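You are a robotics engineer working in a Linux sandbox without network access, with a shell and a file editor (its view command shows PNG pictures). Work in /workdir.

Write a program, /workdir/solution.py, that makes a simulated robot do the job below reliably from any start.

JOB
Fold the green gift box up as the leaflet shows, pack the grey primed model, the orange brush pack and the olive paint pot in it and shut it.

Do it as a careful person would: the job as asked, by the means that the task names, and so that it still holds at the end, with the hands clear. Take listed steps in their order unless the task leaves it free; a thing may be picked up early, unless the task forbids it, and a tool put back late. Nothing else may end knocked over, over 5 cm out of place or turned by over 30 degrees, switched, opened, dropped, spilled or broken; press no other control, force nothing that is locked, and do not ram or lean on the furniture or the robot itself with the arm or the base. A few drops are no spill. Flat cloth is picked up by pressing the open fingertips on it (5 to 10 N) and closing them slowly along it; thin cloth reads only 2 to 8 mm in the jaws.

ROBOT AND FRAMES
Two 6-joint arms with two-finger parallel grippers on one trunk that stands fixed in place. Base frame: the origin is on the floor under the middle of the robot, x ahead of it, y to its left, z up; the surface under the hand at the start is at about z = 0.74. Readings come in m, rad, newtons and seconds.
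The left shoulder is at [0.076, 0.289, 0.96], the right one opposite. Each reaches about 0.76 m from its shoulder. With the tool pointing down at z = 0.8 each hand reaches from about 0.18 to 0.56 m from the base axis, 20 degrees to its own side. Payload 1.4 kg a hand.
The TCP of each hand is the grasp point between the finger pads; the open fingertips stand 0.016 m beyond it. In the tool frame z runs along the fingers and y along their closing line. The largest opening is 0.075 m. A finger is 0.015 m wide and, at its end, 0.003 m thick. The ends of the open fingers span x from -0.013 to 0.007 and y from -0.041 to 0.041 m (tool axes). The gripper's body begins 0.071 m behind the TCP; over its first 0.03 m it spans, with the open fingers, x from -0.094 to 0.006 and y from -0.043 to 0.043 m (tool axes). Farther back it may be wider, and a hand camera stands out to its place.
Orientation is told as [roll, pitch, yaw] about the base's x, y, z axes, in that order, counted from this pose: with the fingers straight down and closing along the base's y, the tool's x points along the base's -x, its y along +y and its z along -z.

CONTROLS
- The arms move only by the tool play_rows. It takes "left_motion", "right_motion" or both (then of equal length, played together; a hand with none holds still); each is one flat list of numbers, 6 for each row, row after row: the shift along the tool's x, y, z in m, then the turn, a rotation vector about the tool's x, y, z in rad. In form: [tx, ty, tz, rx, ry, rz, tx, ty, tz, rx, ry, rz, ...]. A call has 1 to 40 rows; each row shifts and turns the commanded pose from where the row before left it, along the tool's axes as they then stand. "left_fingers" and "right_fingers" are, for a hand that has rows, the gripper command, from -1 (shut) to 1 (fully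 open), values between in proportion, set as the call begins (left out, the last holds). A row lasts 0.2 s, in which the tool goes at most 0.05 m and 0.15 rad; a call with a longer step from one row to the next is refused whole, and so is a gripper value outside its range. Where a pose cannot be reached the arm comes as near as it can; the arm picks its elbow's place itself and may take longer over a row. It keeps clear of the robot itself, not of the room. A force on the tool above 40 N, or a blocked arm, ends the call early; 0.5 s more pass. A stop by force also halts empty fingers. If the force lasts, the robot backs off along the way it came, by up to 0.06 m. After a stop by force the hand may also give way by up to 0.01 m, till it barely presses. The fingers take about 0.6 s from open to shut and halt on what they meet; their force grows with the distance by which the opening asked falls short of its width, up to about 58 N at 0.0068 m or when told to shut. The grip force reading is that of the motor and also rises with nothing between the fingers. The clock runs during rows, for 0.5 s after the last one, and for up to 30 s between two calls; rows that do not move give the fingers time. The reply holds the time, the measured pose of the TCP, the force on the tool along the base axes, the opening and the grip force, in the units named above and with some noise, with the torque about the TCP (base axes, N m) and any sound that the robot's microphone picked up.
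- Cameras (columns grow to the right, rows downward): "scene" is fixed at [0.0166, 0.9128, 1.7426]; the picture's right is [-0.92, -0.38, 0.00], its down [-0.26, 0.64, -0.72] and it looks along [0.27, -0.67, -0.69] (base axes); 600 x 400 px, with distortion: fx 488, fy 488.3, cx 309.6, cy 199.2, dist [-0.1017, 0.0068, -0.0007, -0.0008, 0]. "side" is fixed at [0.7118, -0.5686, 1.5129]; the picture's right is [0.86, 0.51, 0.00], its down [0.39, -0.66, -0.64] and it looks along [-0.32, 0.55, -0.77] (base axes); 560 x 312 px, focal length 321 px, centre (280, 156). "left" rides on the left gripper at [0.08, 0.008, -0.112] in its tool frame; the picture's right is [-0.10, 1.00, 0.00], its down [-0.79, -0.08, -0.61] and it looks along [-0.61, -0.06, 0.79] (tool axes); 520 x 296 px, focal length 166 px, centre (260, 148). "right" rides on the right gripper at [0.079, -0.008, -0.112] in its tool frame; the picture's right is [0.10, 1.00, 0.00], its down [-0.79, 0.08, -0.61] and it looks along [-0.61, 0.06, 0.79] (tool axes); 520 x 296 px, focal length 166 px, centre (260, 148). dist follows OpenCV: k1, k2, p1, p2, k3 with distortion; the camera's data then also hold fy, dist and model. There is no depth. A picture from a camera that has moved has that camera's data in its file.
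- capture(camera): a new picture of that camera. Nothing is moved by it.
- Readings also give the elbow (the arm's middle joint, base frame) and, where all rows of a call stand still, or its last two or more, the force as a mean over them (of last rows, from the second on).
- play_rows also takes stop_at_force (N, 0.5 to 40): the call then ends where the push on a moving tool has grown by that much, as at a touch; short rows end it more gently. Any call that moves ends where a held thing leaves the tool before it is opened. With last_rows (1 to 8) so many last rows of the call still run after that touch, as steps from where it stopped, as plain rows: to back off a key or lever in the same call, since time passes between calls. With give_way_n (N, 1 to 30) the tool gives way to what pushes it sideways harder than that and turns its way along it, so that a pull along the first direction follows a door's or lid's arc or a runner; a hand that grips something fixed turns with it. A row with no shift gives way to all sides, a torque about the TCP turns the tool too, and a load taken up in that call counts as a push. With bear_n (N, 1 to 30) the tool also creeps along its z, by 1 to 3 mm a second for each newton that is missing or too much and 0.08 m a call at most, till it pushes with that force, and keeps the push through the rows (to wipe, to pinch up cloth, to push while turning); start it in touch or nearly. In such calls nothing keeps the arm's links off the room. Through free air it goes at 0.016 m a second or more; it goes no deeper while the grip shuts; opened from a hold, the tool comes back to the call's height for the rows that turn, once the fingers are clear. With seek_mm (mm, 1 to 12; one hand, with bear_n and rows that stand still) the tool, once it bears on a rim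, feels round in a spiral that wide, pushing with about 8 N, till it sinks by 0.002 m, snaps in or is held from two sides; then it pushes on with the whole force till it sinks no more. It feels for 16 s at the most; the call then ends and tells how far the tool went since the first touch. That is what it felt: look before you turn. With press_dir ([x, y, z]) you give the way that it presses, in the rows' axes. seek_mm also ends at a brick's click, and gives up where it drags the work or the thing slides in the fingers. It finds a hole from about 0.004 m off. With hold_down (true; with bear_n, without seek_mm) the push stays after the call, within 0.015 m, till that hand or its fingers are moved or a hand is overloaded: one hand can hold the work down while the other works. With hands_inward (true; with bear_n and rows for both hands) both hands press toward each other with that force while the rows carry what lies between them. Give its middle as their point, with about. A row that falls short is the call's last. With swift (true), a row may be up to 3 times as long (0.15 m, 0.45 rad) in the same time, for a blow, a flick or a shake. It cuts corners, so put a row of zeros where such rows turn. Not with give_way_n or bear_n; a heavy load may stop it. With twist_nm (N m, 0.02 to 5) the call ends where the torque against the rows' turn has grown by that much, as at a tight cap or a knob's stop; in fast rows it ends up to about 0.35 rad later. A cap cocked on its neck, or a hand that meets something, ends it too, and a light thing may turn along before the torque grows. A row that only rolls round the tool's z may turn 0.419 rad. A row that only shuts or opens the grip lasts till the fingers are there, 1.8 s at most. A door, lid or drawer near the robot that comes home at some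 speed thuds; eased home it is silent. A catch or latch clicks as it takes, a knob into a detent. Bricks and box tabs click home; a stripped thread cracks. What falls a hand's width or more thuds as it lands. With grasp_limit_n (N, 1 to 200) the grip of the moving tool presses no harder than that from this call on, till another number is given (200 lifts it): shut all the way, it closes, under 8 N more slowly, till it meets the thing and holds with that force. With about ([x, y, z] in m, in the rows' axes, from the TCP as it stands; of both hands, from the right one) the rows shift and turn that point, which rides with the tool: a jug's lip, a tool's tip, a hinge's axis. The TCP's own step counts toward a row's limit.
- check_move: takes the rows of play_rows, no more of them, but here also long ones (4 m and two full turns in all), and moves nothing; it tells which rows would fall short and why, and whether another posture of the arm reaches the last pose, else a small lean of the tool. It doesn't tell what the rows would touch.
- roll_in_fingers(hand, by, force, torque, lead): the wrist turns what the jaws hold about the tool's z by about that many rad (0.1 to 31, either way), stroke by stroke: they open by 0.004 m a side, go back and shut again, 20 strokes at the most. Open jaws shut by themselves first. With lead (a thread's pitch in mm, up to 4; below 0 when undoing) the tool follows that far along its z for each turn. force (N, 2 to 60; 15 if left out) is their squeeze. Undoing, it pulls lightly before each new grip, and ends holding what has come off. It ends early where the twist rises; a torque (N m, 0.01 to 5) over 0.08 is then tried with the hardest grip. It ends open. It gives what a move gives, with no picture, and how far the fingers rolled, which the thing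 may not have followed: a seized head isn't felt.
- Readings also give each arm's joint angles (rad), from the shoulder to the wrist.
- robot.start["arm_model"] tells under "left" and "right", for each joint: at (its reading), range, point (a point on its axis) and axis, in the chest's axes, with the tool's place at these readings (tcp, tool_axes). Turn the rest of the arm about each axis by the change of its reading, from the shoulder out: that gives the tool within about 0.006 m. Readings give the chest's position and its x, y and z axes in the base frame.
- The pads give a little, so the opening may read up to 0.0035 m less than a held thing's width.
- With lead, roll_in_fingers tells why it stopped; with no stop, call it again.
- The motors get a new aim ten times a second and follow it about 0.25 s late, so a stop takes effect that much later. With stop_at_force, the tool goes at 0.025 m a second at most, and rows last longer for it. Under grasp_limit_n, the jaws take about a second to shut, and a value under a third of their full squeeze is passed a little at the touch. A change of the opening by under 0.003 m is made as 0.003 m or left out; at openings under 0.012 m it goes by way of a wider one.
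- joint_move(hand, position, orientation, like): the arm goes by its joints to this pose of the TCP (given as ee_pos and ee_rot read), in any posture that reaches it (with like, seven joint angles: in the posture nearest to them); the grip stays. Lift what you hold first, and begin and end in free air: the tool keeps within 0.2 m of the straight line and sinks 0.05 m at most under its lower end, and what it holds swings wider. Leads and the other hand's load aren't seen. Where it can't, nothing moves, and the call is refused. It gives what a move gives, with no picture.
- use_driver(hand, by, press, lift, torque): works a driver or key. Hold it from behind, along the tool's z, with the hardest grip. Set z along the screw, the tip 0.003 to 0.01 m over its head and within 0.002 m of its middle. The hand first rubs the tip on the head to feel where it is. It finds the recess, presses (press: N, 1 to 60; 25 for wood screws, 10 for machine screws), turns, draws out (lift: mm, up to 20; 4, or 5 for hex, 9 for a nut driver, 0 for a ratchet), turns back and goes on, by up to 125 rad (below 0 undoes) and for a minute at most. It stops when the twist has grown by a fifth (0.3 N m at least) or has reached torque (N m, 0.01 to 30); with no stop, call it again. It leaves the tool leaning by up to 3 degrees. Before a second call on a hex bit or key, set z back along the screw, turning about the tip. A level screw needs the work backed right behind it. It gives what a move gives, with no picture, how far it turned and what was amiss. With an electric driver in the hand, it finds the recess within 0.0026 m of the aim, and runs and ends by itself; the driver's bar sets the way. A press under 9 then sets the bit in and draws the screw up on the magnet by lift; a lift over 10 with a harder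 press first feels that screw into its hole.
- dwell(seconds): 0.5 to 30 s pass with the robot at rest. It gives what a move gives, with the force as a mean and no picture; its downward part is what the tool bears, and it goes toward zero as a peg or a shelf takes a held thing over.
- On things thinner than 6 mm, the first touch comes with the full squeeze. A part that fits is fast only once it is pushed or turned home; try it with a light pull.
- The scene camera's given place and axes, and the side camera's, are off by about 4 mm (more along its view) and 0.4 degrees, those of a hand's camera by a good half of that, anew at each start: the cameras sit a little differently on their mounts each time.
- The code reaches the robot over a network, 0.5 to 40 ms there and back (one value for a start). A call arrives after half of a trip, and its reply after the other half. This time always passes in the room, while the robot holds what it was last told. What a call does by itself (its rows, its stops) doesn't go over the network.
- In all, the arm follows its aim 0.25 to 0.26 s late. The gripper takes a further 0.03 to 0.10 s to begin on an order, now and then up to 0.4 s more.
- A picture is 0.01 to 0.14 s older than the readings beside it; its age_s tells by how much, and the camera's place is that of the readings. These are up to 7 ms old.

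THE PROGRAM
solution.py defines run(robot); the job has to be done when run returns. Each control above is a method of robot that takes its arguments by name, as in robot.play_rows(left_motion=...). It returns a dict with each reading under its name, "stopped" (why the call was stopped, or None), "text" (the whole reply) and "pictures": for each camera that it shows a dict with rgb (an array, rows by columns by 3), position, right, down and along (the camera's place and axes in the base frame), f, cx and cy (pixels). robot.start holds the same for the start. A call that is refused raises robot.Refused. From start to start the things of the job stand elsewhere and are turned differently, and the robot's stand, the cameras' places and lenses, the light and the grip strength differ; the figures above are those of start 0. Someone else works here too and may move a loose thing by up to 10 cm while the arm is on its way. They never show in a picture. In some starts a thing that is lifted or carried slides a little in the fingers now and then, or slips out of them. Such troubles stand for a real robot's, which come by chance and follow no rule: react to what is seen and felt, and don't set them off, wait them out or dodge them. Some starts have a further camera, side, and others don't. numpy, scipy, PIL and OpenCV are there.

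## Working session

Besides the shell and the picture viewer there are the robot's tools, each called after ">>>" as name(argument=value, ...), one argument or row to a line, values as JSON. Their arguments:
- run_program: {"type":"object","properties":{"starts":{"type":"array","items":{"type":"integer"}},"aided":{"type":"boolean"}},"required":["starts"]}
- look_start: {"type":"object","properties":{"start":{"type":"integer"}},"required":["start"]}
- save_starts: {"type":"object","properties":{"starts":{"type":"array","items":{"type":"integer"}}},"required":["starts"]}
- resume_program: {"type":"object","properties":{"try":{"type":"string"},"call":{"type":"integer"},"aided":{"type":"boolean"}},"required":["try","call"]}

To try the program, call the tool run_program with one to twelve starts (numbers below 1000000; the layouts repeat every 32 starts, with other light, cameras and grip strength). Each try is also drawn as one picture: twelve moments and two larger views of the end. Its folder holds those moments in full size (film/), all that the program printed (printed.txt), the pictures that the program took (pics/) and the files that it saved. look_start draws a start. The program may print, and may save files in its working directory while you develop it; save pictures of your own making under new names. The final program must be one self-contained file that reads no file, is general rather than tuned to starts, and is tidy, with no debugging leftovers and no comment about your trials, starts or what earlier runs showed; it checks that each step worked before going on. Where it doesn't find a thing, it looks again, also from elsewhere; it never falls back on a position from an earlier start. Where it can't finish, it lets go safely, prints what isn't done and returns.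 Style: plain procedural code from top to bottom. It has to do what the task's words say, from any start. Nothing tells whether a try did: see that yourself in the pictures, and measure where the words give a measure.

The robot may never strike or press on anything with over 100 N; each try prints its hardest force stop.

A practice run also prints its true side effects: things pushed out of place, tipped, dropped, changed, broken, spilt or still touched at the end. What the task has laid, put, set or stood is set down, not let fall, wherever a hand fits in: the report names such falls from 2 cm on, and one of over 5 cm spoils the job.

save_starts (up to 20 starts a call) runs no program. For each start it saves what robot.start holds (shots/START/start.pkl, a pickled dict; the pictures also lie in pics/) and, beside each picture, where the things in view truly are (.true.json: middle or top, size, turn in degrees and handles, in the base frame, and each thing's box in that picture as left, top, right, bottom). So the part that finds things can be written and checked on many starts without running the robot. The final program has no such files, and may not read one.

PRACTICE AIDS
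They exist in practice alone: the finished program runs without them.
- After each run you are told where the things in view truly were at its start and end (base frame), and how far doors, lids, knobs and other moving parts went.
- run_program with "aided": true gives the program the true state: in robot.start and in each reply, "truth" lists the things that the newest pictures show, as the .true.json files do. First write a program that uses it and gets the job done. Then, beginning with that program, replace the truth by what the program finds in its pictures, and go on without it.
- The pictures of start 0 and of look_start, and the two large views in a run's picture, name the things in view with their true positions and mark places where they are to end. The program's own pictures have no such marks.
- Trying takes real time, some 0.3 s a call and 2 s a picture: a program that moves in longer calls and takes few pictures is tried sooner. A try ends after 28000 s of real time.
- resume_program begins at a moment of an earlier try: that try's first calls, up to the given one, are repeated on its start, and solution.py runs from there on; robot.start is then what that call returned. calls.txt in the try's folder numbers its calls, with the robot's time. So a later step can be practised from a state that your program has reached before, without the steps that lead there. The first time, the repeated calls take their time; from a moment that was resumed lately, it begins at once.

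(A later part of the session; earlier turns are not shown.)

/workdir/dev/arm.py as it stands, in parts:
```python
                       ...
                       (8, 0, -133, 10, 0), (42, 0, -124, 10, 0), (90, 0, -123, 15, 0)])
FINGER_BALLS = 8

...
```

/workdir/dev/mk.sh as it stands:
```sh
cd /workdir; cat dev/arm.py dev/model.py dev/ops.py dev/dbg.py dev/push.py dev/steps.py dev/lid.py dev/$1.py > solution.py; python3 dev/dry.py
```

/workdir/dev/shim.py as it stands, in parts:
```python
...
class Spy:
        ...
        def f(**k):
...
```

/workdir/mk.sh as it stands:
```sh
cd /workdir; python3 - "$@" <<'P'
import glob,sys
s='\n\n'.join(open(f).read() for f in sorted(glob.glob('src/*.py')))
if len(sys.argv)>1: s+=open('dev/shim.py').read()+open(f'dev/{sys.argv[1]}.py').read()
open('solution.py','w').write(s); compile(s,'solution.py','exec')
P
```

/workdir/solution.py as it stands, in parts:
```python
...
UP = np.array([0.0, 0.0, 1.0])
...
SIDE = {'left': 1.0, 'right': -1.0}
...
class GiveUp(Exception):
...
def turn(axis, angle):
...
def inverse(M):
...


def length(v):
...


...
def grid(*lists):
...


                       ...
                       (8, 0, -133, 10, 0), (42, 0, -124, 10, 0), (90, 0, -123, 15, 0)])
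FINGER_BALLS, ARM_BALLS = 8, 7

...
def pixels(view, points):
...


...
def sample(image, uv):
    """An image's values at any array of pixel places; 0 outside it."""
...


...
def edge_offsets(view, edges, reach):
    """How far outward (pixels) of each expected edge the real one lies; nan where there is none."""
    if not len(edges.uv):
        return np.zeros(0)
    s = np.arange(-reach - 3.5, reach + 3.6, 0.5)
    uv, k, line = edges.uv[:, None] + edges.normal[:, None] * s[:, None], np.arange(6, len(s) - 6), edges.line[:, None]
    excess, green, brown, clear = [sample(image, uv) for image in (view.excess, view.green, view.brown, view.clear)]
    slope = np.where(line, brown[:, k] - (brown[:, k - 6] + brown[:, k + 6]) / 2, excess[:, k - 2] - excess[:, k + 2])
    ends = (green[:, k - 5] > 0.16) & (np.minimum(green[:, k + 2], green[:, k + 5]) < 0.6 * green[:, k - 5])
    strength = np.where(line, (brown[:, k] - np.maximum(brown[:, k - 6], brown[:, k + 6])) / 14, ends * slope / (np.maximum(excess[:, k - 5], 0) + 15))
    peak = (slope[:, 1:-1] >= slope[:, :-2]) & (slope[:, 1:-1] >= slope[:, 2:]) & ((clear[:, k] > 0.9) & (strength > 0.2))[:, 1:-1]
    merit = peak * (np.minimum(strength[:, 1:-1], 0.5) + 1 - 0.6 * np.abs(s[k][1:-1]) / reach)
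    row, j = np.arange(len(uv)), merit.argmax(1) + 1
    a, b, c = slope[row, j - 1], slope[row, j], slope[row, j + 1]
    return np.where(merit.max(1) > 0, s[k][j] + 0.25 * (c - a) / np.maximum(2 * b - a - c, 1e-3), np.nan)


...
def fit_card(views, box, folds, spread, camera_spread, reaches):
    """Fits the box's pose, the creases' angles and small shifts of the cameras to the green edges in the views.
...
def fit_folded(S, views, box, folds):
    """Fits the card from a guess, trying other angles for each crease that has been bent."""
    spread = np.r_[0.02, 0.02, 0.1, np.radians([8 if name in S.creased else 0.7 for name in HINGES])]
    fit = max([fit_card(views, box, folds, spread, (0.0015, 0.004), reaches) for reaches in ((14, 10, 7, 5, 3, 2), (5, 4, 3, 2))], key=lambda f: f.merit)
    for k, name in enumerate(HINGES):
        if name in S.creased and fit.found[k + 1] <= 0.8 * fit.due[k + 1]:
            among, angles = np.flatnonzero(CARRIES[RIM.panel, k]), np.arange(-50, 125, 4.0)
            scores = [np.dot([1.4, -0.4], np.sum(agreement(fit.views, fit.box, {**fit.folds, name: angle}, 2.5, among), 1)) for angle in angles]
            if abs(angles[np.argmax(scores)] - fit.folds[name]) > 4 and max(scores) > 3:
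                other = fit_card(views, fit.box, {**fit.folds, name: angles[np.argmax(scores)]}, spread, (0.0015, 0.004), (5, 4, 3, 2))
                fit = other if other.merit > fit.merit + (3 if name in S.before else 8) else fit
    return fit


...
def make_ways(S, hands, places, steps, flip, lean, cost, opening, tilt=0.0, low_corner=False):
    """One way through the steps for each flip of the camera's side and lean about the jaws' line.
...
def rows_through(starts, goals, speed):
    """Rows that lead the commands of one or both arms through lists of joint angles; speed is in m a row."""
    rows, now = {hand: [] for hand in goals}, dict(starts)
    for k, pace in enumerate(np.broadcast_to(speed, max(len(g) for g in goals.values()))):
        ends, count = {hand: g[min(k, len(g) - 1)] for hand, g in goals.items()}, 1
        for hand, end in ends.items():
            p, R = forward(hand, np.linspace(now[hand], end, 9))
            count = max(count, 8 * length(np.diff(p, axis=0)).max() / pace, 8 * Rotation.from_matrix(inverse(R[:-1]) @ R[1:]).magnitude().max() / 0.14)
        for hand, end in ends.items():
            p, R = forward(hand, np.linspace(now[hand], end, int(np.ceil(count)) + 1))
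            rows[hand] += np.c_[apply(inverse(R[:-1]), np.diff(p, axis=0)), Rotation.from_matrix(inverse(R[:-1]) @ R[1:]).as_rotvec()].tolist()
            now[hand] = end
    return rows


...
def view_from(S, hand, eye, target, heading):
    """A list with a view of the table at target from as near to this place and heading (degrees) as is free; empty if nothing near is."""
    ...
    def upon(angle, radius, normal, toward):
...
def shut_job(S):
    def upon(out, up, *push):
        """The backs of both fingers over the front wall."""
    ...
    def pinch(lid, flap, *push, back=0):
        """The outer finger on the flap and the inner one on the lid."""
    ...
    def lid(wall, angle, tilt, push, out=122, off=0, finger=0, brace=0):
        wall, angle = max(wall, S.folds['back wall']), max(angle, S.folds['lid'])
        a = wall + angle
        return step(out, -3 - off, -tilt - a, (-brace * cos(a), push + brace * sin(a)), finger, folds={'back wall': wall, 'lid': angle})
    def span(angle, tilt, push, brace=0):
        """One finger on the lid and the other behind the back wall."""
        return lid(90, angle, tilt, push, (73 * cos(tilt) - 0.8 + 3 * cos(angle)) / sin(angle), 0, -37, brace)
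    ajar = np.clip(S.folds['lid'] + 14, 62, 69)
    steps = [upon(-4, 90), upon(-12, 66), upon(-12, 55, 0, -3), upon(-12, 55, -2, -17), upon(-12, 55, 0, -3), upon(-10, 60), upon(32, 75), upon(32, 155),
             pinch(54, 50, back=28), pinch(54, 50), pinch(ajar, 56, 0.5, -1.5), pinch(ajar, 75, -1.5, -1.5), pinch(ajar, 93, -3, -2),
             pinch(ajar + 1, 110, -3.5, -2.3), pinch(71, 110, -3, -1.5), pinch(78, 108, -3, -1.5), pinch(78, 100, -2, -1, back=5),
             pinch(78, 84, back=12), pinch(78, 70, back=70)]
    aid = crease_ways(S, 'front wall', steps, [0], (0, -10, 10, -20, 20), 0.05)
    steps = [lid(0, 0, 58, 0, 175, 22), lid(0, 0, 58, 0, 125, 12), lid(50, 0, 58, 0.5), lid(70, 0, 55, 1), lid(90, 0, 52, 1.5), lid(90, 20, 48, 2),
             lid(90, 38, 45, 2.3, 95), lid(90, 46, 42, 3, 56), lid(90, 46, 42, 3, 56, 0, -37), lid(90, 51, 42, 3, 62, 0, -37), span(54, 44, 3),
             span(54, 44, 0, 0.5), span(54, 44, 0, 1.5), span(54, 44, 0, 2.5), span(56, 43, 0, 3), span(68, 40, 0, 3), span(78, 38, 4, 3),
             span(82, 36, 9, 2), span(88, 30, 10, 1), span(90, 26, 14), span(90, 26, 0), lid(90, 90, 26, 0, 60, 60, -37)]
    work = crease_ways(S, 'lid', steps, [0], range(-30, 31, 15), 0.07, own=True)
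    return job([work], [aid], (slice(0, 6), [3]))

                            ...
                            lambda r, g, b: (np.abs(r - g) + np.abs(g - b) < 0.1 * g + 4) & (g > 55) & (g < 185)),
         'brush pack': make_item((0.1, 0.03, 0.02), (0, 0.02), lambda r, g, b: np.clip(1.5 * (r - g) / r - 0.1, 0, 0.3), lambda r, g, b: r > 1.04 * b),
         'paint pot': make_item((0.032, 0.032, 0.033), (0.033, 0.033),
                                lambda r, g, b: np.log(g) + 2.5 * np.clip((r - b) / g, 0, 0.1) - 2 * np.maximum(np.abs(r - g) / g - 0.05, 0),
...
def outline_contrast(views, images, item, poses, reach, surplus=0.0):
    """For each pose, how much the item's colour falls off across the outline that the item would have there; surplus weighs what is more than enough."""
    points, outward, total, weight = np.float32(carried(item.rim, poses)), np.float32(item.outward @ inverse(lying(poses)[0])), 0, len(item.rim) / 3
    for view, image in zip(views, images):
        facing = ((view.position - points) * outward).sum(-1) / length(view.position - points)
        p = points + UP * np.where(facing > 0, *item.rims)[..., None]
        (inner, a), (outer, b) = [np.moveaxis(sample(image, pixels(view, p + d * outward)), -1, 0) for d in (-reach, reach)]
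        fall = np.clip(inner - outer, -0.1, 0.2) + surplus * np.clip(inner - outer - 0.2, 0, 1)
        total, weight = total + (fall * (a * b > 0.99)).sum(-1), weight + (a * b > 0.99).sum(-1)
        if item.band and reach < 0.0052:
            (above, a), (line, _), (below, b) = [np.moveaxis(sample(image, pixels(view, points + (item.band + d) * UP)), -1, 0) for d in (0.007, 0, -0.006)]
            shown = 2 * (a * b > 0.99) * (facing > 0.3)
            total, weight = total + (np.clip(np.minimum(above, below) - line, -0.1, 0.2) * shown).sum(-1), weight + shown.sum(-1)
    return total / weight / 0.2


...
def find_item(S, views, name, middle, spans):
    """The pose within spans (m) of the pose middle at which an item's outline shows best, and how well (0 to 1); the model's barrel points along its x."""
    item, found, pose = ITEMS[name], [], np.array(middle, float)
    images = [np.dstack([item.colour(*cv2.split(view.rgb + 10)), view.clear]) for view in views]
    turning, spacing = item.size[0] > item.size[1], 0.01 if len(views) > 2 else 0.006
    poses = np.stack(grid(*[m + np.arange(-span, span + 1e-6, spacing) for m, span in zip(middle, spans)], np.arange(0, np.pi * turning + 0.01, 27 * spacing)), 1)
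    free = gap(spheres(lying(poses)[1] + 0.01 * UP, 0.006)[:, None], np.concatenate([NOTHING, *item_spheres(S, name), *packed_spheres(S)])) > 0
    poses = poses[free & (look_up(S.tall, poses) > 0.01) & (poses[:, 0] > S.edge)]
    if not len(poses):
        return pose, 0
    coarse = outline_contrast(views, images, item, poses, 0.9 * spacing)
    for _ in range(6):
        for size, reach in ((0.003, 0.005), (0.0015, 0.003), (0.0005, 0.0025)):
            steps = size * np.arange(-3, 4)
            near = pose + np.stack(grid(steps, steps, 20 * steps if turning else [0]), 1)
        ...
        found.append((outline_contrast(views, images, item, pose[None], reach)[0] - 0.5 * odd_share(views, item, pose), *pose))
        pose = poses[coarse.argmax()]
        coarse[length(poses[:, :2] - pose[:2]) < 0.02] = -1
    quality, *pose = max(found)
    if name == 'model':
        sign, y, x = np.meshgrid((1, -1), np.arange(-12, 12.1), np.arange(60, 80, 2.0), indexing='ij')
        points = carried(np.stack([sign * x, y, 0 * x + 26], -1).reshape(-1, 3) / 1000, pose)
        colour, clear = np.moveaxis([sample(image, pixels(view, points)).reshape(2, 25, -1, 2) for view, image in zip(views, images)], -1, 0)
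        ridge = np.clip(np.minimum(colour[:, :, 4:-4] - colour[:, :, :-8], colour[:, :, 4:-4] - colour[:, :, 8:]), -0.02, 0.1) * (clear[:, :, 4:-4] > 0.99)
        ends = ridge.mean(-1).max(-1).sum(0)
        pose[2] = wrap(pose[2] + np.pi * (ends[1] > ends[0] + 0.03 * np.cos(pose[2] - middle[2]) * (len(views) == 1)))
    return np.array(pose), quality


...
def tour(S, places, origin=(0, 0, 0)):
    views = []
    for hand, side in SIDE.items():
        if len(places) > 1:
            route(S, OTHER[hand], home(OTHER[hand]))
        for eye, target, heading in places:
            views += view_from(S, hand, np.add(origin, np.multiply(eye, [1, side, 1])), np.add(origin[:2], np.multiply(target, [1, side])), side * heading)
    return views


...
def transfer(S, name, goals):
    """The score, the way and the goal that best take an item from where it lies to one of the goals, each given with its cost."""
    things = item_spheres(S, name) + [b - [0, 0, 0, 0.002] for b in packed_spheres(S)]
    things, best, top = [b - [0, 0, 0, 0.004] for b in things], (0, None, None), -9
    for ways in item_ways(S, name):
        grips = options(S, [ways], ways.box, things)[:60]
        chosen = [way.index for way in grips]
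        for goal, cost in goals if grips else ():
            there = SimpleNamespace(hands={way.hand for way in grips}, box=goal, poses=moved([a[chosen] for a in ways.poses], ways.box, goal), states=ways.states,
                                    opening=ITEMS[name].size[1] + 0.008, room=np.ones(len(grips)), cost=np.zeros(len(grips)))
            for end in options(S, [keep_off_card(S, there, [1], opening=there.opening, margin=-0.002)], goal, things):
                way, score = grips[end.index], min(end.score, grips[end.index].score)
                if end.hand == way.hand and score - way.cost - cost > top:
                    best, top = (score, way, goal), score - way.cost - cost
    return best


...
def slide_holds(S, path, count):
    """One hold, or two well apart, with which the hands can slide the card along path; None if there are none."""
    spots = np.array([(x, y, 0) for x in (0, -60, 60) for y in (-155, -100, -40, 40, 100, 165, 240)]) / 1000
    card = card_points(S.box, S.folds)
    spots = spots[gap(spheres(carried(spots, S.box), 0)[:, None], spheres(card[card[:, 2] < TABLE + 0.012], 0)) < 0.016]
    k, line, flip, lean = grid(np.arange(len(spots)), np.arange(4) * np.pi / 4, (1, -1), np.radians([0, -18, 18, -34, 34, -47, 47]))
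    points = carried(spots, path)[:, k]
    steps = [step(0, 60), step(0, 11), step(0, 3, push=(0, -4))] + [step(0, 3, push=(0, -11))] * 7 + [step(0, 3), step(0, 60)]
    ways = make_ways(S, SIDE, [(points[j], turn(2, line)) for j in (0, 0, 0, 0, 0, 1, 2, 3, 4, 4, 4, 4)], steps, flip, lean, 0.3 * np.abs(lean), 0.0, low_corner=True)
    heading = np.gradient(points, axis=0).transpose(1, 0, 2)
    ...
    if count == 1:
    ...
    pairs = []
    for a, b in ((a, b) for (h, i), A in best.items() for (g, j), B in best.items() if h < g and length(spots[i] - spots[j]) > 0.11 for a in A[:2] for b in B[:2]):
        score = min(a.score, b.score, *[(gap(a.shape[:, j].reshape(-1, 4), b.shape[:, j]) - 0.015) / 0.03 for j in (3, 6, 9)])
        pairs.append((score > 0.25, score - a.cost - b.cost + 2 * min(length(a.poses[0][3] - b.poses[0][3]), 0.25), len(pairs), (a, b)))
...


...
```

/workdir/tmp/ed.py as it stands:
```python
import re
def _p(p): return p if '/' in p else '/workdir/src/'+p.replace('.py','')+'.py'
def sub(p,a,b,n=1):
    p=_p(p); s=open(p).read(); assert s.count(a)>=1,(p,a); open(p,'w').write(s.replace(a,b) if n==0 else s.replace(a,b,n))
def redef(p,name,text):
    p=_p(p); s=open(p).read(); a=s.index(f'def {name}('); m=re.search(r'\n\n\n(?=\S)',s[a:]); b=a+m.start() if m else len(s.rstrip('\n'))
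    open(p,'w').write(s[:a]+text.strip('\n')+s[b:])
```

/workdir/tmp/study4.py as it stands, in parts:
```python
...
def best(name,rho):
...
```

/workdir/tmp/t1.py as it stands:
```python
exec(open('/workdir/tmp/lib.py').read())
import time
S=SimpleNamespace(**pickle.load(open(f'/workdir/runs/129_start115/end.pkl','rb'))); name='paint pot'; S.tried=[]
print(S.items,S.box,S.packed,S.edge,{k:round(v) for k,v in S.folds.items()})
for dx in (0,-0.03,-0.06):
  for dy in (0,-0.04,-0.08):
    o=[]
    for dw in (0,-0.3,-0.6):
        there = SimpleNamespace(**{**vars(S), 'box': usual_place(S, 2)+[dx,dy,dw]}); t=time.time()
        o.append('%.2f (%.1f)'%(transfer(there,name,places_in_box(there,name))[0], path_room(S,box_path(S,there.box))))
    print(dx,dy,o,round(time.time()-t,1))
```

```bash
cd /workdir; export OMP_NUM_THREADS=1 OPENBLAS_NUM_THREADS=1; cat > tmp/e.py <<'E'
exec(open('/workdir/tmp/ed.py').read())
sub('a_arm','FINGER_BALLS, ARM_BALLS = 8, 7','FINGER_BALLS = 8')
sub('c_eyes',"""    strength = np.where(line, (brown[:, k] - np.maximum(brown[:, k - 6], brown[:, k + 6])) / 14, ends * slope / (np.maximum(excess[:, k - 5], 0) + 15))
""","""    ridge = brown[:, k] - np.maximum(brown[:, k - 6], brown[:, k + 6])
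    strength = np.where(line, ridge / 14, ends * slope / (np.maximum(excess[:, k - 5], 0) + 15))
""")
sub('c_eyes',"""    fit = max([fit_card(views, box, folds, spread, (0.0015, 0.004), reaches) for reaches in ((14, 10, 7, 5, 3, 2), (5, 4, 3, 2))], key=lambda f: f.merit)
""","""    fits = [fit_card(views, box, folds, spread, (0.0015, 0.004), reaches) for reaches in ((14, 10, 7, 5, 3, 2), (5, 4, 3, 2))]
    fit = max(fits, key=lambda f: f.merit)
""")
sub('e_move',"""            count = max(count, 8 * length(np.diff(p, axis=0)).max() / pace, 8 * Rotation.from_matrix(inverse(R[:-1]) @ R[1:]).magnitude().max() / 0.14)
""","""            shifts, turns = length(np.diff(p, axis=0)), Rotation.from_matrix(inverse(R[:-1]) @ R[1:]).magnitude()
            count = max(count, 8 * shifts.max() / pace, 8 * turns.max() / 0.14)
""")
sub('f_jobs',"""upon(-10, 60), upon(32, 75), upon(32, 155),
             pinch(54, 50, back=28),""","""upon(-10, 60), upon(32, 75),
             upon(32, 155), pinch(54, 50, back=28),""")
sub('f_jobs',"""pinch(ajar, 75, -1.5, -1.5), pinch(ajar, 93, -3, -2),
             pinch(ajar + 1, 110, -3.5, -2.3), pinch(71, 110, -3, -1.5), pinch(78, 108, -3, -1.5), pinch(78, 100, -2, -1, back=5),
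             pinch(78, 84, back=12),""","""pinch(ajar, 75, -1.5, -1.5),
             pinch(ajar, 93, -3, -2), pinch(ajar + 1, 110, -3.5, -2.3), pinch(71, 110, -3, -1.5), pinch(78, 108, -3, -1.5),
             pinch(78, 100, -2, -1, back=5), pinch(78, 84, back=12),""")
sub('g_survey',"""- 0.1, 0, 0.3), lambda r, g, b: r > 1.04 * b),""","""- 0.1, 0, 0.3),
                                 lambda r, g, b: r > 1.04 * b),""")
sub('g_survey','''"""For each pose, how much the item's colour falls off across the outline that the item would have there; surplus weighs what is more than enough."""''',
'''"""For each pose, how much the item's colour falls off across the outline that the item would have there.

    surplus weighs the part of that fall which is more than enough."""''')
sub('g_survey',"""            (above, a), (line, _), (below, b) = [np.moveaxis(sample(image, pixels(view, points + (item.band + d) * UP)), -1, 0) for d in (0.007, 0, -0.006)]
""","""            rings = [pixels(view, points + (item.band + d) * UP) for d in (0.007, 0, -0.006)]
            (above, a), (line, _), (below, b) = [np.moveaxis(sample(image, uv), -1, 0) for uv in rings]
""")
sub('g_survey','''and how well (0 to 1); the model's barrel points along its x."""''','''and how well (0 to 1).

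    The model's barrel points along its x."""''')
sub('g_survey',"""    poses = np.stack(grid(*[m + np.arange(-span, span + 1e-6, spacing) for m, span in zip(middle, spans)], np.arange(0, np.pi * turning + 0.01, 27 * spacing)), 1)
""","""    xs, ys = [m + np.arange(-span, span + 1e-6, spacing) for m, span in zip(middle, spans)]
    poses = np.stack(grid(xs, ys, np.arange(0, np.pi * turning + 0.01, 27 * spacing)), 1)
""")
sub('g_survey',"""        ridge = np.clip(np.minimum(colour[:, :, 4:-4] - colour[:, :, :-8], colour[:, :, 4:-4] - colour[:, :, 8:]), -0.02, 0.1) * (clear[:, :, 4:-4] > 0.99)
""","""        ridge = np.clip(colour[:, :, 4:-4] - np.maximum(colour[:, :, :-8], colour[:, :, 8:]), -0.02, 0.1) * (clear[:, :, 4:-4] > 0.99)
""")
sub('h_look',"""            views += view_from(S, hand, np.add(origin, np.multiply(eye, [1, side, 1])), np.add(origin[:2], np.multiply(target, [1, side])), side * heading)
""","""            eye, target = np.add(origin, np.multiply(eye, [1, side, 1])), np.add(origin[:2], np.multiply(target, [1, side]))
            views += view_from(S, hand, eye, target, side * heading)
""")
sub('i_items',"""ways.box, goal), states=ways.states,
                                    opening=""","""ways.box, goal),
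                                    states=ways.states, opening=""")
sub('j_box',"""    ways = make_ways(S, SIDE, [(points[j], turn(2, line)) for j in (0, 0, 0, 0, 0, 1, 2, 3, 4, 4, 4, 4)], steps,""","""    places = [(points[j], turn(2, line)) for j in (0, 0, 0, 0, 0, 1, 2, 3, 4, 4, 4, 4)]
    ways = make_ways(S, SIDE, places, steps,""")
sub('j_box',"""    for a, b in ((a, b) for (h, i), A in best.items() for (g, j), B in best.items() if h < g and length(spots[i] - spots[j]) > 0.11 for a in A[:2] for b in B[:2]):
""","""    apart = [(A[:2], B[:2]) for (h, i), A in best.items() for (g, j), B in best.items() if h < g and length(spots[i] - spots[j]) > 0.11]
    for a, b in ((a, b) for A, B in apart for a in A for b in B):
""")
E
python3 tmp/e.py; sed -i "s|s='\\\\n\\\\n'.join(open(f).read() for|s='\\\\n\\\\n'.join(open(f).read().rstrip()+'\\\\n' for|" mk.sh; cat mk.sh; ./mk.sh; awk 'length>150{print NR": "length}' solution.py; python3 tmp/t1.py | tail -3; ./mk.sh r1; rm -rf tmp/src_131; cp -r src tmp/src_131
```

```text
cd /workdir; python3 - "$@" <<'P'
import glob,sys
s='\n\n'.join(open(f).read().rstrip()+'\n' for f in sorted(glob.glob('src/*.py')))
if len(sys.argv)>1: s+=open('dev/shim.py').read()+open(f'dev/{sys.argv[1]}.py').read()
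open('solution.py','w').write(s); compile(s,'solution.py','exec')
P
-0.06 0 ['0.80 (-0.2)', '0.80 (0.3)', '0.80 (0.3)'] 0.7
-0.06 -0.04 ['0.80 (-0.2)', '0.80 (0.3)', '0.80 (0.3)'] 0.6
-0.06 -0.08 ['0.80 (-0.2)', '0.80 (0.3)', '0.80 (0.3)'] 0.7
```

>>> run_program(
  starts=[129,131,135,137,139,140,143,144,145,146,148,149],
  aided=true,
)

```text
start 129: the program ran to its end; ended at 1514 s after 711 calls; force stops 0; side effects: none; picture: runs/131_start129/film.png
truly, at the start (base frame, m): green gift box middle [0.515, 0.249, 0.741], turned 12.0 degrees; grey primed model middle [0.428, -0.08, 0.757], turned -170.0 degrees; green gift box inside top [0.514, 0.25, 0.743], turned 12.0 degrees; orange brush pack middle [0.648, -0.198, 0.75], turned 149.0 degrees; olive paint pot middle [0.51, -0.099, 0.756], turned -142.0 degrees; blue box lid middle [0.486, -0.545, 0.757], turned -90.0 degrees; green gift box left side middle [0.401, 0.224, 0.741], turned to 0.0 degrees (shut 90.0, open 0.0); green gift box left front ear middle [0.423, 0.124, 0.741], turned to -0.0 degrees (shut 90.0, open 0.0); green gift box left back ear middle [0.38, 0.322, 0.741], turned to 0.0 degrees (shut 90.0, open 0.0); green gift box front wall middle [0.536, 0.15, 0.741], turned to -0.0 degrees (shut 90.0, open 0.0); green gift box wall top middle [0.542, 0.123, 0.741], turned to -0.0 degrees (shut 90.0, open 0.0); green gift box left lid wing middle [0.368, 0.422, 0.741], turned to 0.0 degrees (shut 90.0, open 0.0); green gift box back wall middle [0.493, 0.348, 0.741], turned to -0.0 degrees (shut 90.0, open 0.0); green gift box inner wall middle [0.548, 0.096, 0.741], turned to 0.0 degrees (shut 90.0, open 0.0); green gift box lid middle [0.472, 0.441, 0.741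], turned to 0.0 degrees (shut 90.0, open 0.0); green gift box right side middle [0.628, 0.274, 0.741], turned to 0.0 degrees (shut 90.0, open 0.0)
truly, at the end (base frame, m): green gift box middle [0.411, 0.042, 0.741], turned 17.0 degrees; grey primed model middle [0.403, 0.072, 0.76], turned 106.0 degrees; green gift box inside top [0.411, 0.044, 0.743], turned 17.0 degrees; orange brush pack middle [0.404, 0.01, 0.753], turned -163.0 degrees; olive paint pot middle [0.474, 0.033, 0.759], turned -124.0 degrees; blue box lid middle [0.486, -0.545, 0.757], turned -90.0 degrees; green gift box back wall middle [0.389, 0.116, 0.766], turned to 87.6 degrees (shut 90.0, open 0.0); green gift box left back ear middle [0.329, 0.094, 0.766], turned to 89.4 degrees (shut 90.0, open 0.0); green gift box right back ear middle [0.451, 0.131, 0.766], turned to 89.4 degrees (shut 90.0, open 0.0); green gift box left front ear middle [0.373, -0.046, 0.766], turned to 89.6 degrees (shut 90.0, open 0.0)
truly, parts that move: green gift box left side turns from 90 (shut) to 0 (open) degrees: 0 at the start, 0 to 149.9 on the way, 89.9 at the end; green gift box left front ear turns from 90 (shut) to 0 (open) degrees: -0 at the start, -35 to 129.6 on the way, 89.6 at the end; green gift box left back ear turns from 90 (shut) to 0 (open) degrees: 0 at the start, -35.5 to 148.5 on the way, 89.4 at the end; green gift box front wall turns from 90 (shut) to 0 (open) degrees: -0 at the start, -4.6 to 90.5 on the way, 89.5 at the end; green gift box wall top turns from 90 (shut) to 0 (open) degrees: -0 at the start, -1.7 to 95.4 on the way, 90.9 at the end; green gift box left lid wing turns from 90 (shut) to 0 (open) degrees: 0 at the start, 0 to 153.6 on the way, 91.3 at the end; green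 gift box back wall turns from 90 (shut) to 0 (open) degrees: -0 at the start, -1.6 to 90.5 on the way, 87.6 at the end; green gift box inner wall turns from 90 (shut) to 0 (open) degrees: 0 at the start, -2.2 to 111.4 on the way, 89.1 at the end
done shut_box 711 box 0.415 0.038 16 off [ 4.2 -3.7 -1.2] NB=86(89) FB=86(89) FW=88 BW=89 LID=91(95) NW=93 FWi=93 FL=88(84) wt91

start 131: the program ran to its end; ended at 1474 s after 675 calls; force stops 0; side effects: none; picture: runs/131_start131/film.png
truly, at the start (base frame, m): green gift box middle [0.514, 0.041, 0.741], turned 18.0 degrees; grey primed model middle [0.625, -0.25, 0.757], turned 164.0 degrees; green gift box inside top [0.513, 0.043, 0.743], turned 18.0 degrees; orange brush pack middle [0.468, -0.269, 0.75], turned -89.0 degrees; olive paint pot middle [0.54, -0.267, 0.756], turned -40.0 degrees; green gift box left back ear middle [0.372, 0.101, 0.741], turned to 0.0 degrees (shut 90.0, open 0.0); green gift box left side middle [0.403, 0.005, 0.741], turned to 0.0 degrees (shut 90.0, open 0.0); green gift box left lid wing middle [0.351, 0.199, 0.741], turned to 0.0 degrees (shut 90.0, open 0.0); green gift box left front ear middle [0.435, -0.092, 0.741], turned to -0.0 degrees (shut 90.0, open 0.0); green gift box back wall middle [0.482, 0.137, 0.741], turned to -0.0 degrees (shut 90.0, open 0.0); green gift box lid middle [0.452, 0.228, 0.741], turned to 0.0 degrees (shut 90.0, open 0.0); green gift box front wall middle [0.545, -0.055, 0.741], turned to -0.0 degrees (shut 90.0, open 0.0); green gift box lid flap middle [0.424, 0.315, 0.741], turned to 0.0 degrees (shut 90.0, open 0.0); green gift box wall top middle [0.554, -0.082, 0.741], turned to -0.0 degrees (shut 90.0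, open 0.0); blue box lid middle [0.536, -0.645, 0.757], turned -90.0 degrees; green gift box inner wall middle [0.562, -0.108, 0.741], turned to 0.0 degrees (shut 90.0, open 0.0)
truly, at the end (base frame, m): green gift box middle [0.425, 0.031, 0.741], turned 23.0 degrees; grey primed model middle [0.422, 0.061, 0.76], turned 113.0 degrees; green gift box inside top [0.425, 0.033, 0.743], turned 23.0 degrees; olive paint pot middle [0.495, 0.03, 0.759], turned -16.0 degrees; green gift box back wall middle [0.395, 0.103, 0.766], turned to 87.6 degrees (shut 90.0, open 0.0); green gift box right back ear middle [0.456, 0.124, 0.766], turned to 89.4 degrees (shut 90.0, open 0.0); green gift box left back ear middle [0.338, 0.074, 0.766], turned to 89.5 degrees (shut 90.0, open 0.0); blue box lid middle [0.536, -0.645, 0.757], turned -90.0 degrees; green gift box left front ear middle [0.397, -0.06, 0.766], turned to 89.6 degrees (shut 90.0, open 0.0)
truly, parts that move: green gift box left back ear turns from 90 (shut) to 0 (open) degrees: 0 at the start, -47.2 to 148.3 on the way, 89.5 at the end; green gift box left side turns from 90 (shut) to 0 (open) degrees: 0 at the start, 0 to 153.1 on the way, 90.2 at the end; green gift box left lid wing turns from 90 (shut) to 0 (open) degrees: 0 at the start, 0 to 154.2 on the way, 91.6 at the end; green gift box left front ear turns from 90 (shut) to 0 (open) degrees: -0 at the start, -46.7 to 130 on the way, 89.6 at the end; green gift box back wall turns from 90 (shut) to 0 (open) degrees: -0 at the start, -2.7 to 90.5 on the way, 87.6 at the end; green gift box lid turns from 90 (shut) to 0 (open) degrees: 0 at the start, -1.6 to 94.9 on the way, 94.9 at the end; green gift box front wall turns from 90 (shut) to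 0 (open) degrees: -0 at the start, -6 to 90.5 on the way, 89.4 at the end; green gift box lid flap turns from 90 (shut) to 0 (open) degrees: 0 at the start, -1.5 to 117.5 on the way, 84.8 at the end
done shut_box 675 box 0.426 0.039 24 off [0.9 8.2 1.2] NB=87 FB=84(89) FW=82(89) BW=85(88) LID=95 NW=94 FWi=94(91) FL=88(85) wt92

start 135: the program ran to its end; ended at 1791 s after 843 calls; force stops 0; side effects: none; picture: runs/131_start135/film.png
truly, at the start (base frame, m): green gift box middle [0.38, 0.164, 0.741], turned 3.0 degrees; grey primed model middle [0.405, -0.061, 0.757], turned 140.0 degrees; green gift box inside top [0.38, 0.166, 0.743], turned 3.0 degrees; orange brush pack middle [0.253, -0.059, 0.75], turned 142.0 degrees; olive paint pot middle [0.504, -0.087, 0.756], turned 144.0 degrees; green gift box back wall middle [0.375, 0.265, 0.741], turned to -0.0 degrees (shut 90.0, open 0.0); green gift box left back ear middle [0.259, 0.259, 0.741], turned to 0.0 degrees (shut 90.0, open 0.0); green gift box left side middle [0.264, 0.158, 0.741], turned to 0.0 degrees (shut 90.0, open 0.0); green gift box lid middle [0.37, 0.361, 0.741], turned to 0.0 degrees (shut 90.0, open 0.0); green gift box left lid wing middle [0.264, 0.359, 0.741], turned to 0.0 degrees (shut 90.0, open 0.0); green gift box front wall middle [0.385, 0.063, 0.741], turned to -0.0 degrees (shut 90.0, open 0.0); green gift box inner wall middle [0.388, 0.008, 0.741], turned to 0.0 degrees (shut 90.0, open 0.0); green gift box right back ear middle [0.491, 0.271, 0.741], turned to 0.0 degrees (shut 90.0, open 0.0); green gift box right side middle [0.496, 0.17, 0.741], turned to 0.0 degrees (shut 90.0, open 0.0); green gift box left front ear middle [0.269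, 0.056, 0.741], turned to -0.0 degrees (shut 90.0, open 0.0); green gift box wall top middle [0.387, 0.035, 0.741], turned to -0.0 degrees (shut 90.0, open 0.0)
truly, at the end (base frame, m): green gift box middle [0.438, 0.029, 0.741], turned 21.0 degrees; grey primed model middle [0.432, 0.058, 0.76], turned 111.0 degrees; green gift box inside top [0.438, 0.031, 0.743], turned 21.0 degrees; orange brush pack middle [0.433, -0.005, 0.753], turned -159.0 degrees; blue box lid middle [0.386, -0.495, 0.757], turned -90.0 degrees; green gift box back wall middle [0.41, 0.102, 0.766], turned to 87.6 degrees (shut 90.0, open 0.0); green gift box left back ear middle [0.352, 0.075, 0.766], turned to 89.4 degrees (shut 90.0, open 0.0); green gift box left front ear middle [0.407, -0.062, 0.766], turned to 89.6 degrees (shut 90.0, open 0.0); green gift box right back ear middle [0.471, 0.121, 0.765], turned to 89.5 degrees (shut 90.0, open 0.0)
truly, parts that move: green gift box back wall turns from 90 (shut) to 0 (open) degrees: -0 at the start, -1.7 to 90.5 on the way, 87.6 at the end; green gift box left back ear turns from 90 (shut) to 0 (open) degrees: 0 at the start, -34.6 to 147.2 on the way, 89.4 at the end; green gift box left side turns from 90 (shut) to 0 (open) degrees: 0 at the start, 0 to 149.7 on the way, 90 at the end; green gift box lid turns from 90 (shut) to 0 (open) degrees: 0 at the start, -3.6 to 94.9 on the way, 94.9 at the end; green gift box left lid wing turns from 90 (shut) to 0 (open) degrees: 0 at the start, 0 to 153.8 on the way, 91.2 at the end; green gift box front wall turns from 90 (shut) to 0 (open) degrees: -0 at the start, -3.8 to 90.5 on the way, 89.4 at the end; green gift box inner wall turns from 90 (shut) to 0 (open) degrees: 0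 at the start, -3.6 to 110 on the way, 90.8 at the end; green gift box right back ear turns from 90 (shut) to 0 (open) degrees: 0 at the start, -69.4 to 148.5 on the way, 89.5 at the end
done shut_box 843 box 0.419 0.017 18 off [-18.7 -12.2  -2.6] NB=95(89) FB=86(90) FW=89 BW=86 LID=94 NW=92 FWi=93 FL=66(85) wt88

start 137: the program ran to its end; ended at 1647 s after 814 calls; force stops 1, the hardest at 40 N; side effects: none; picture: runs/131_start137/film.png
truly, at the start (base frame, m): green gift box middle [0.431, 0.228, 0.741], turned 12.0 degrees; grey primed model middle [0.388, -0.024, 0.757], turned -131.0 degrees; green gift box inside top [0.43, 0.23, 0.743], turned 12.0 degrees; orange brush pack middle [0.456, -0.162, 0.75], turned 36.0 degrees; olive paint pot middle [0.283, 0.035, 0.756], turned 63.0 degrees; green gift box left side middle [0.317, 0.205, 0.741], turned to 0.0 degrees (shut 90.0, open 0.0); green gift box left back ear middle [0.296, 0.303, 0.741], turned to 0.0 degrees (shut 90.0, open 0.0); green gift box back wall middle [0.41, 0.328, 0.741], turned to -0.0 degrees (shut 90.0, open 0.0); green gift box left front ear middle [0.338, 0.104, 0.741], turned to -0.0 degrees (shut 90.0, open 0.0); green gift box left lid wing middle [0.286, 0.403, 0.741], turned to 0.0 degrees (shut 90.0, open 0.0); green gift box front wall middle [0.451, 0.129, 0.741], turned to -0.0 degrees (shut 90.0, open 0.0); green gift box inner wall middle [0.463, 0.075, 0.741], turned to -0.0 degrees (shut 90.0, open 0.0); green gift box wall top middle [0.457, 0.102, 0.741], turned to -0.0 degrees (shut 90.0, open 0.0); green gift box lid middle [0.39, 0.422, 0.741], turned to 0.0 degrees (shut 90.0, open 0.0); green gift box right side middle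 [0.544, 0.252, 0.741], turned to 0.0 degrees (shut 90.0, open 0.0); green gift box right back ear middle [0.523, 0.351, 0.741], turned to 0.0 degrees (shut 90.0, open 0.0)
truly, at the end (base frame, m): green gift box middle [0.419, 0.011, 0.741], turned 12.0 degrees; grey primed model middle [0.417, 0.044, 0.76], turned -77.0 degrees; green gift box inside top [0.418, 0.012, 0.743], turned 12.0 degrees; orange brush pack middle [0.405, -0.022, 0.753], turned 12.0 degrees; olive paint pot middle [0.484, -0.001, 0.759], turned 116.0 degrees; blue box lid middle [0.436, -0.445, 0.757], turned -90.0 degrees; green gift box back wall middle [0.402, 0.087, 0.766], turned to 87.6 degrees (shut 90.0, open 0.0); green gift box left back ear middle [0.341, 0.069, 0.765], turned to 89.5 degrees (shut 90.0, open 0.0); green gift box left front ear middle [0.374, -0.074, 0.765], turned to 89.6 degrees (shut 90.0, open 0.0); green gift box right back ear middle [0.466, 0.096, 0.766], turned to 89.4 degrees (shut 90.0, open 0.0); green gift box wall top middle [0.434, -0.061, 0.791], turned to 90.3 degrees (shut 90.0, open 0.0)
truly, parts that move: green gift box left side turns from 90 (shut) to 0 (open) degrees: 0 at the start, 0 to 156.3 on the way, 91.4 at the end; green gift box left back ear turns from 90 (shut) to 0 (open) degrees: 0 at the start, -57.8 to 148.9 on the way, 89.5 at the end; green gift box back wall turns from 90 (shut) to 0 (open) degrees: -0 at the start, -2.6 to 90.5 on the way, 87.6 at the end; green gift box left front ear turns from 90 (shut) to 0 (open) degrees: -0 at the start, -57.4 to 131.2 on the way, 89.6 at the end; green gift box left lid wing turns from 90 (shut) to 0 (open) degrees: 0 at the start, 0 to 153.9 on the way, 91.6 at the end;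 green gift box front wall turns from 90 (shut) to 0 (open) degrees: -0 at the start, -4.2 to 90.5 on the way, 89.4 at the end; green gift box inner wall turns from 90 (shut) to 0 (open) degrees: -0 at the start, -1.2 to 109.7 on the way, 88.8 at the end; green gift box wall top turns from 90 (shut) to 0 (open) degrees: -0 at the start, -2.9 to 91.5 on the way, 90.3 at the end
done shut_box 814 box 0.419 0.021 14 off [ 0.1 10.2  2.3] NB=86(90) FB=86(89) FW=89 BW=87 LID=93 NW=91 FWi=94 FL=88(85) wt90

start 139: the program ran to its end; ended at 1835 s after 888 calls; force stops 1, the hardest at 40 N; side effects: none; picture: runs/131_start139/film.png
truly, at the start (base frame, m): green gift box middle [0.366, 0.139, 0.741], turned 11.0 degrees; grey primed model middle [0.558, -0.133, 0.757], turned -138.0 degrees; green gift box inside top [0.366, 0.14, 0.743], turned 11.0 degrees; orange brush pack middle [0.289, -0.173, 0.75], turned -138.0 degrees; olive paint pot middle [0.384, -0.155, 0.756], turned 176.0 degrees; green gift box left side middle [0.252, 0.116, 0.741], turned to 0.0 degrees (shut 90.0, open 0.0); green gift box front wall middle [0.386, 0.039, 0.741], turned to -0.0 degrees (shut 90.0, open 0.0); green gift box left front ear middle [0.272, 0.016, 0.741], turned to -0.0 degrees (shut 90.0, open 0.0); green gift box wall top middle [0.391, 0.012, 0.741], turned to -0.0 degrees (shut 90.0, open 0.0); green gift box back wall middle [0.347, 0.238, 0.741], turned to -0.0 degrees (shut 90.0, open 0.0); green gift box left back ear middle [0.233, 0.215, 0.741], turned to 0.0 degrees (shut 90.0, open 0.0); green gift box inner wall middle [0.397, -0.015, 0.741], turned to 0.0 degrees (shut 90.0, open 0.0); green gift box right side middle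 [0.48, 0.161, 0.741], turned to 0.0 degrees (shut 90.0, open 0.0); green gift box right front ear middle [0.5, 0.061, 0.741], turned to -0.0 degrees (shut 90.0, open 0.0); green gift box right back ear middle [0.461, 0.26, 0.741], turned to 0.0 degrees (shut 90.0, open 0.0); green gift box lid middle [0.328, 0.332, 0.741], turned to 0.0 degrees (shut 90.0, open 0.0)
truly, at the end (base frame, m): green gift box middle [0.422, 0.033, 0.741], turned 24.0 degrees; grey primed model middle [0.413, 0.064, 0.76], turned -67.0 degrees; green gift box inside top [0.421, 0.035, 0.743], turned 24.0 degrees; orange brush pack middle [0.413, -0.004, 0.753], turned -157.0 degrees; blue box lid middle [0.386, -0.595, 0.757], turned -90.0 degrees; green gift box back wall middle [0.391, 0.104, 0.766], turned to 87.6 degrees (shut 90.0, open 0.0); green gift box right back ear middle [0.451, 0.126, 0.766], turned to 89.4 degrees (shut 90.0, open 0.0); green gift box left back ear middle [0.333, 0.075, 0.766], turned to 89.4 degrees (shut 90.0, open 0.0)
truly, parts that move: green gift box left side turns from 90 (shut) to 0 (open) degrees: 0 at the start, 0 to 148.6 on the way, 89.9 at the end; green gift box front wall turns from 90 (shut) to 0 (open) degrees: -0 at the start, -5.4 to 90.5 on the way, 89.4 at the end; green gift box left front ear turns from 90 (shut) to 0 (open) degrees: -0 at the start, -29.5 to 129.4 on the way, 89.6 at the end; green gift box wall top turns from 90 (shut) to 0 (open) degrees: -0 at the start, -1.8 to 95.3 on the way, 91.1 at the end; green gift box back wall turns from 90 (shut) to 0 (open) degrees: -0 at the start, -1.7 to 90.5 on the way, 87.6 at the end; green gift box left back ear turns from 90 (shut) to 0 (open) degrees: 0 at the start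, -30.1 to 148.2 on the way, 89.4 at the end; green gift box inner wall turns from 90 (shut) to 0 (open) degrees: 0 at the start, -2.4 to 107.7 on the way, 88.1 at the end; green gift box right side turns from 90 (shut) to 0 (open) degrees: 0 at the start, -0.3 to 148.1 on the way, 89.8 at the end
done shut_box 888 box 0.420 0.043 26 off [-1.8 10.2  1.6] NB=91 FB=83(89) FW=84(89) BW=83(88) LID=96 NW=95(92) FWi=94(92) FL=69(85) wt91

start 140: the program ran to its end; ended at 1505 s after 724 calls; force stops 0; side effects: none; picture: runs/131_start140/film.png
truly, at the start (base frame, m): green gift box middle [0.5, 0.09, 0.741], turned 19.0 degrees; grey primed model middle [0.566, -0.256, 0.757], turned 143.0 degrees; green gift box inside top [0.5, 0.092, 0.743], turned 19.0 degrees; orange brush pack middle [0.368, -0.233, 0.75], turned 79.0 degrees; olive paint pot middle [0.512, -0.144, 0.756], turned -30.0 degrees; green gift box left back ear middle [0.358, 0.147, 0.741], turned to 0.0 degrees (shut 90.0, open 0.0); green gift box left side middle [0.391, 0.052, 0.741], turned to 0.0 degrees (shut 90.0, open 0.0); green gift box left lid wing middle [0.335, 0.244, 0.741], turned to 0.0 degrees (shut 90.0, open 0.0); green gift box back wall middle [0.467, 0.186, 0.741], turned to -0.0 degrees (shut 90.0, open 0.0); green gift box left front ear middle [0.425, -0.045, 0.741], turned to -0.0 degrees (shut 90.0, open 0.0); green gift box lid middle [0.435, 0.276, 0.741], turned to 0.0 degrees (shut 90.0, open 0.0); green gift box front wall middle [0.534, -0.006, 0.741], turned to -0.0 degrees (shut 90.0, open 0.0); green gift box lid flap middle [0.405, 0.363, 0.741], turned to 0.0 degrees (shut 90.0, open 0.0); green gift box wall top middle [0.543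, -0.032, 0.741], turned to -0.0 degrees (shut 90.0, open 0.0); green gift box right back ear middle [0.577, 0.223, 0.741], turned to 0.0 degrees (shut 90.0, open 0.0); green gift box inner wall middle [0.552, -0.058, 0.741], turned to -0.0 degrees (shut 90.0, open 0.0)
truly, at the end (base frame, m): green gift box middle [0.415, 0.026, 0.741], turned 17.0 degrees; grey primed model middle [0.413, 0.056, 0.76], turned 107.0 degrees; green gift box inside top [0.415, 0.028, 0.743], turned 17.0 degrees; orange brush pack middle [0.402, -0.012, 0.753], turned 16.0 degrees; olive paint pot middle [0.478, 0.015, 0.759], turned 30.0 degrees; blue box lid middle [0.486, -0.595, 0.757], turned -90.0 degrees; green gift box back wall middle [0.393, 0.1, 0.766], turned to 87.6 degrees (shut 90.0, open 0.0); green gift box left back ear middle [0.333, 0.078, 0.766], turned to 89.4 degrees (shut 90.0, open 0.0); green gift box right back ear middle [0.456, 0.115, 0.766], turned to 89.4 degrees (shut 90.0, open 0.0)
truly, parts that move: green gift box left back ear turns from 90 (shut) to 0 (open) degrees: 0 at the start, -30.7 to 147.2 on the way, 89.4 at the end; green gift box left side turns from 90 (shut) to 0 (open) degrees: 0 at the start, 0 to 148.7 on the way, 89.7 at the end; green gift box left lid wing turns from 90 (shut) to 0 (open) degrees: 0 at the start, 0 to 154.8 on the way, 92.1 at the end; green gift box back wall turns from 90 (shut) to 0 (open) degrees: -0 at the start, -4.1 to 90.5 on the way, 87.6 at the end; green gift box left front ear turns from 90 (shut) to 0 (open) degrees: -0 at the start, -30.1 to 130.8 on the way, 89.6 at the end; green gift box lid turns from 90 (shut) to 0 (open) degrees: 0 at the start, -0.9 to 95 on the way, 95 at the end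; green gift box front wall turns from 90 (shut) to 0 (open) degrees: -0 at the start, -6 to 90.5 on the way, 89.4 at the end; green gift box lid flap turns from 90 (shut) to 0 (open) degrees: 0 at the start, -1.4 to 117.1 on the way, 84.7 at the end
done shut_box 724 box 0.425 0.037 18 off [10.3 11.3  1.4] NB=103(89) FB=102(89) FW=89 BW=106(88) LID=74(95) NW=96(92) FWi=95(92) FL=93(85) wt90

start 143: the program ran to its end; ended at 1635 s after 768 calls; force stops 0; side effects: none; picture: runs/131_start143/film.png
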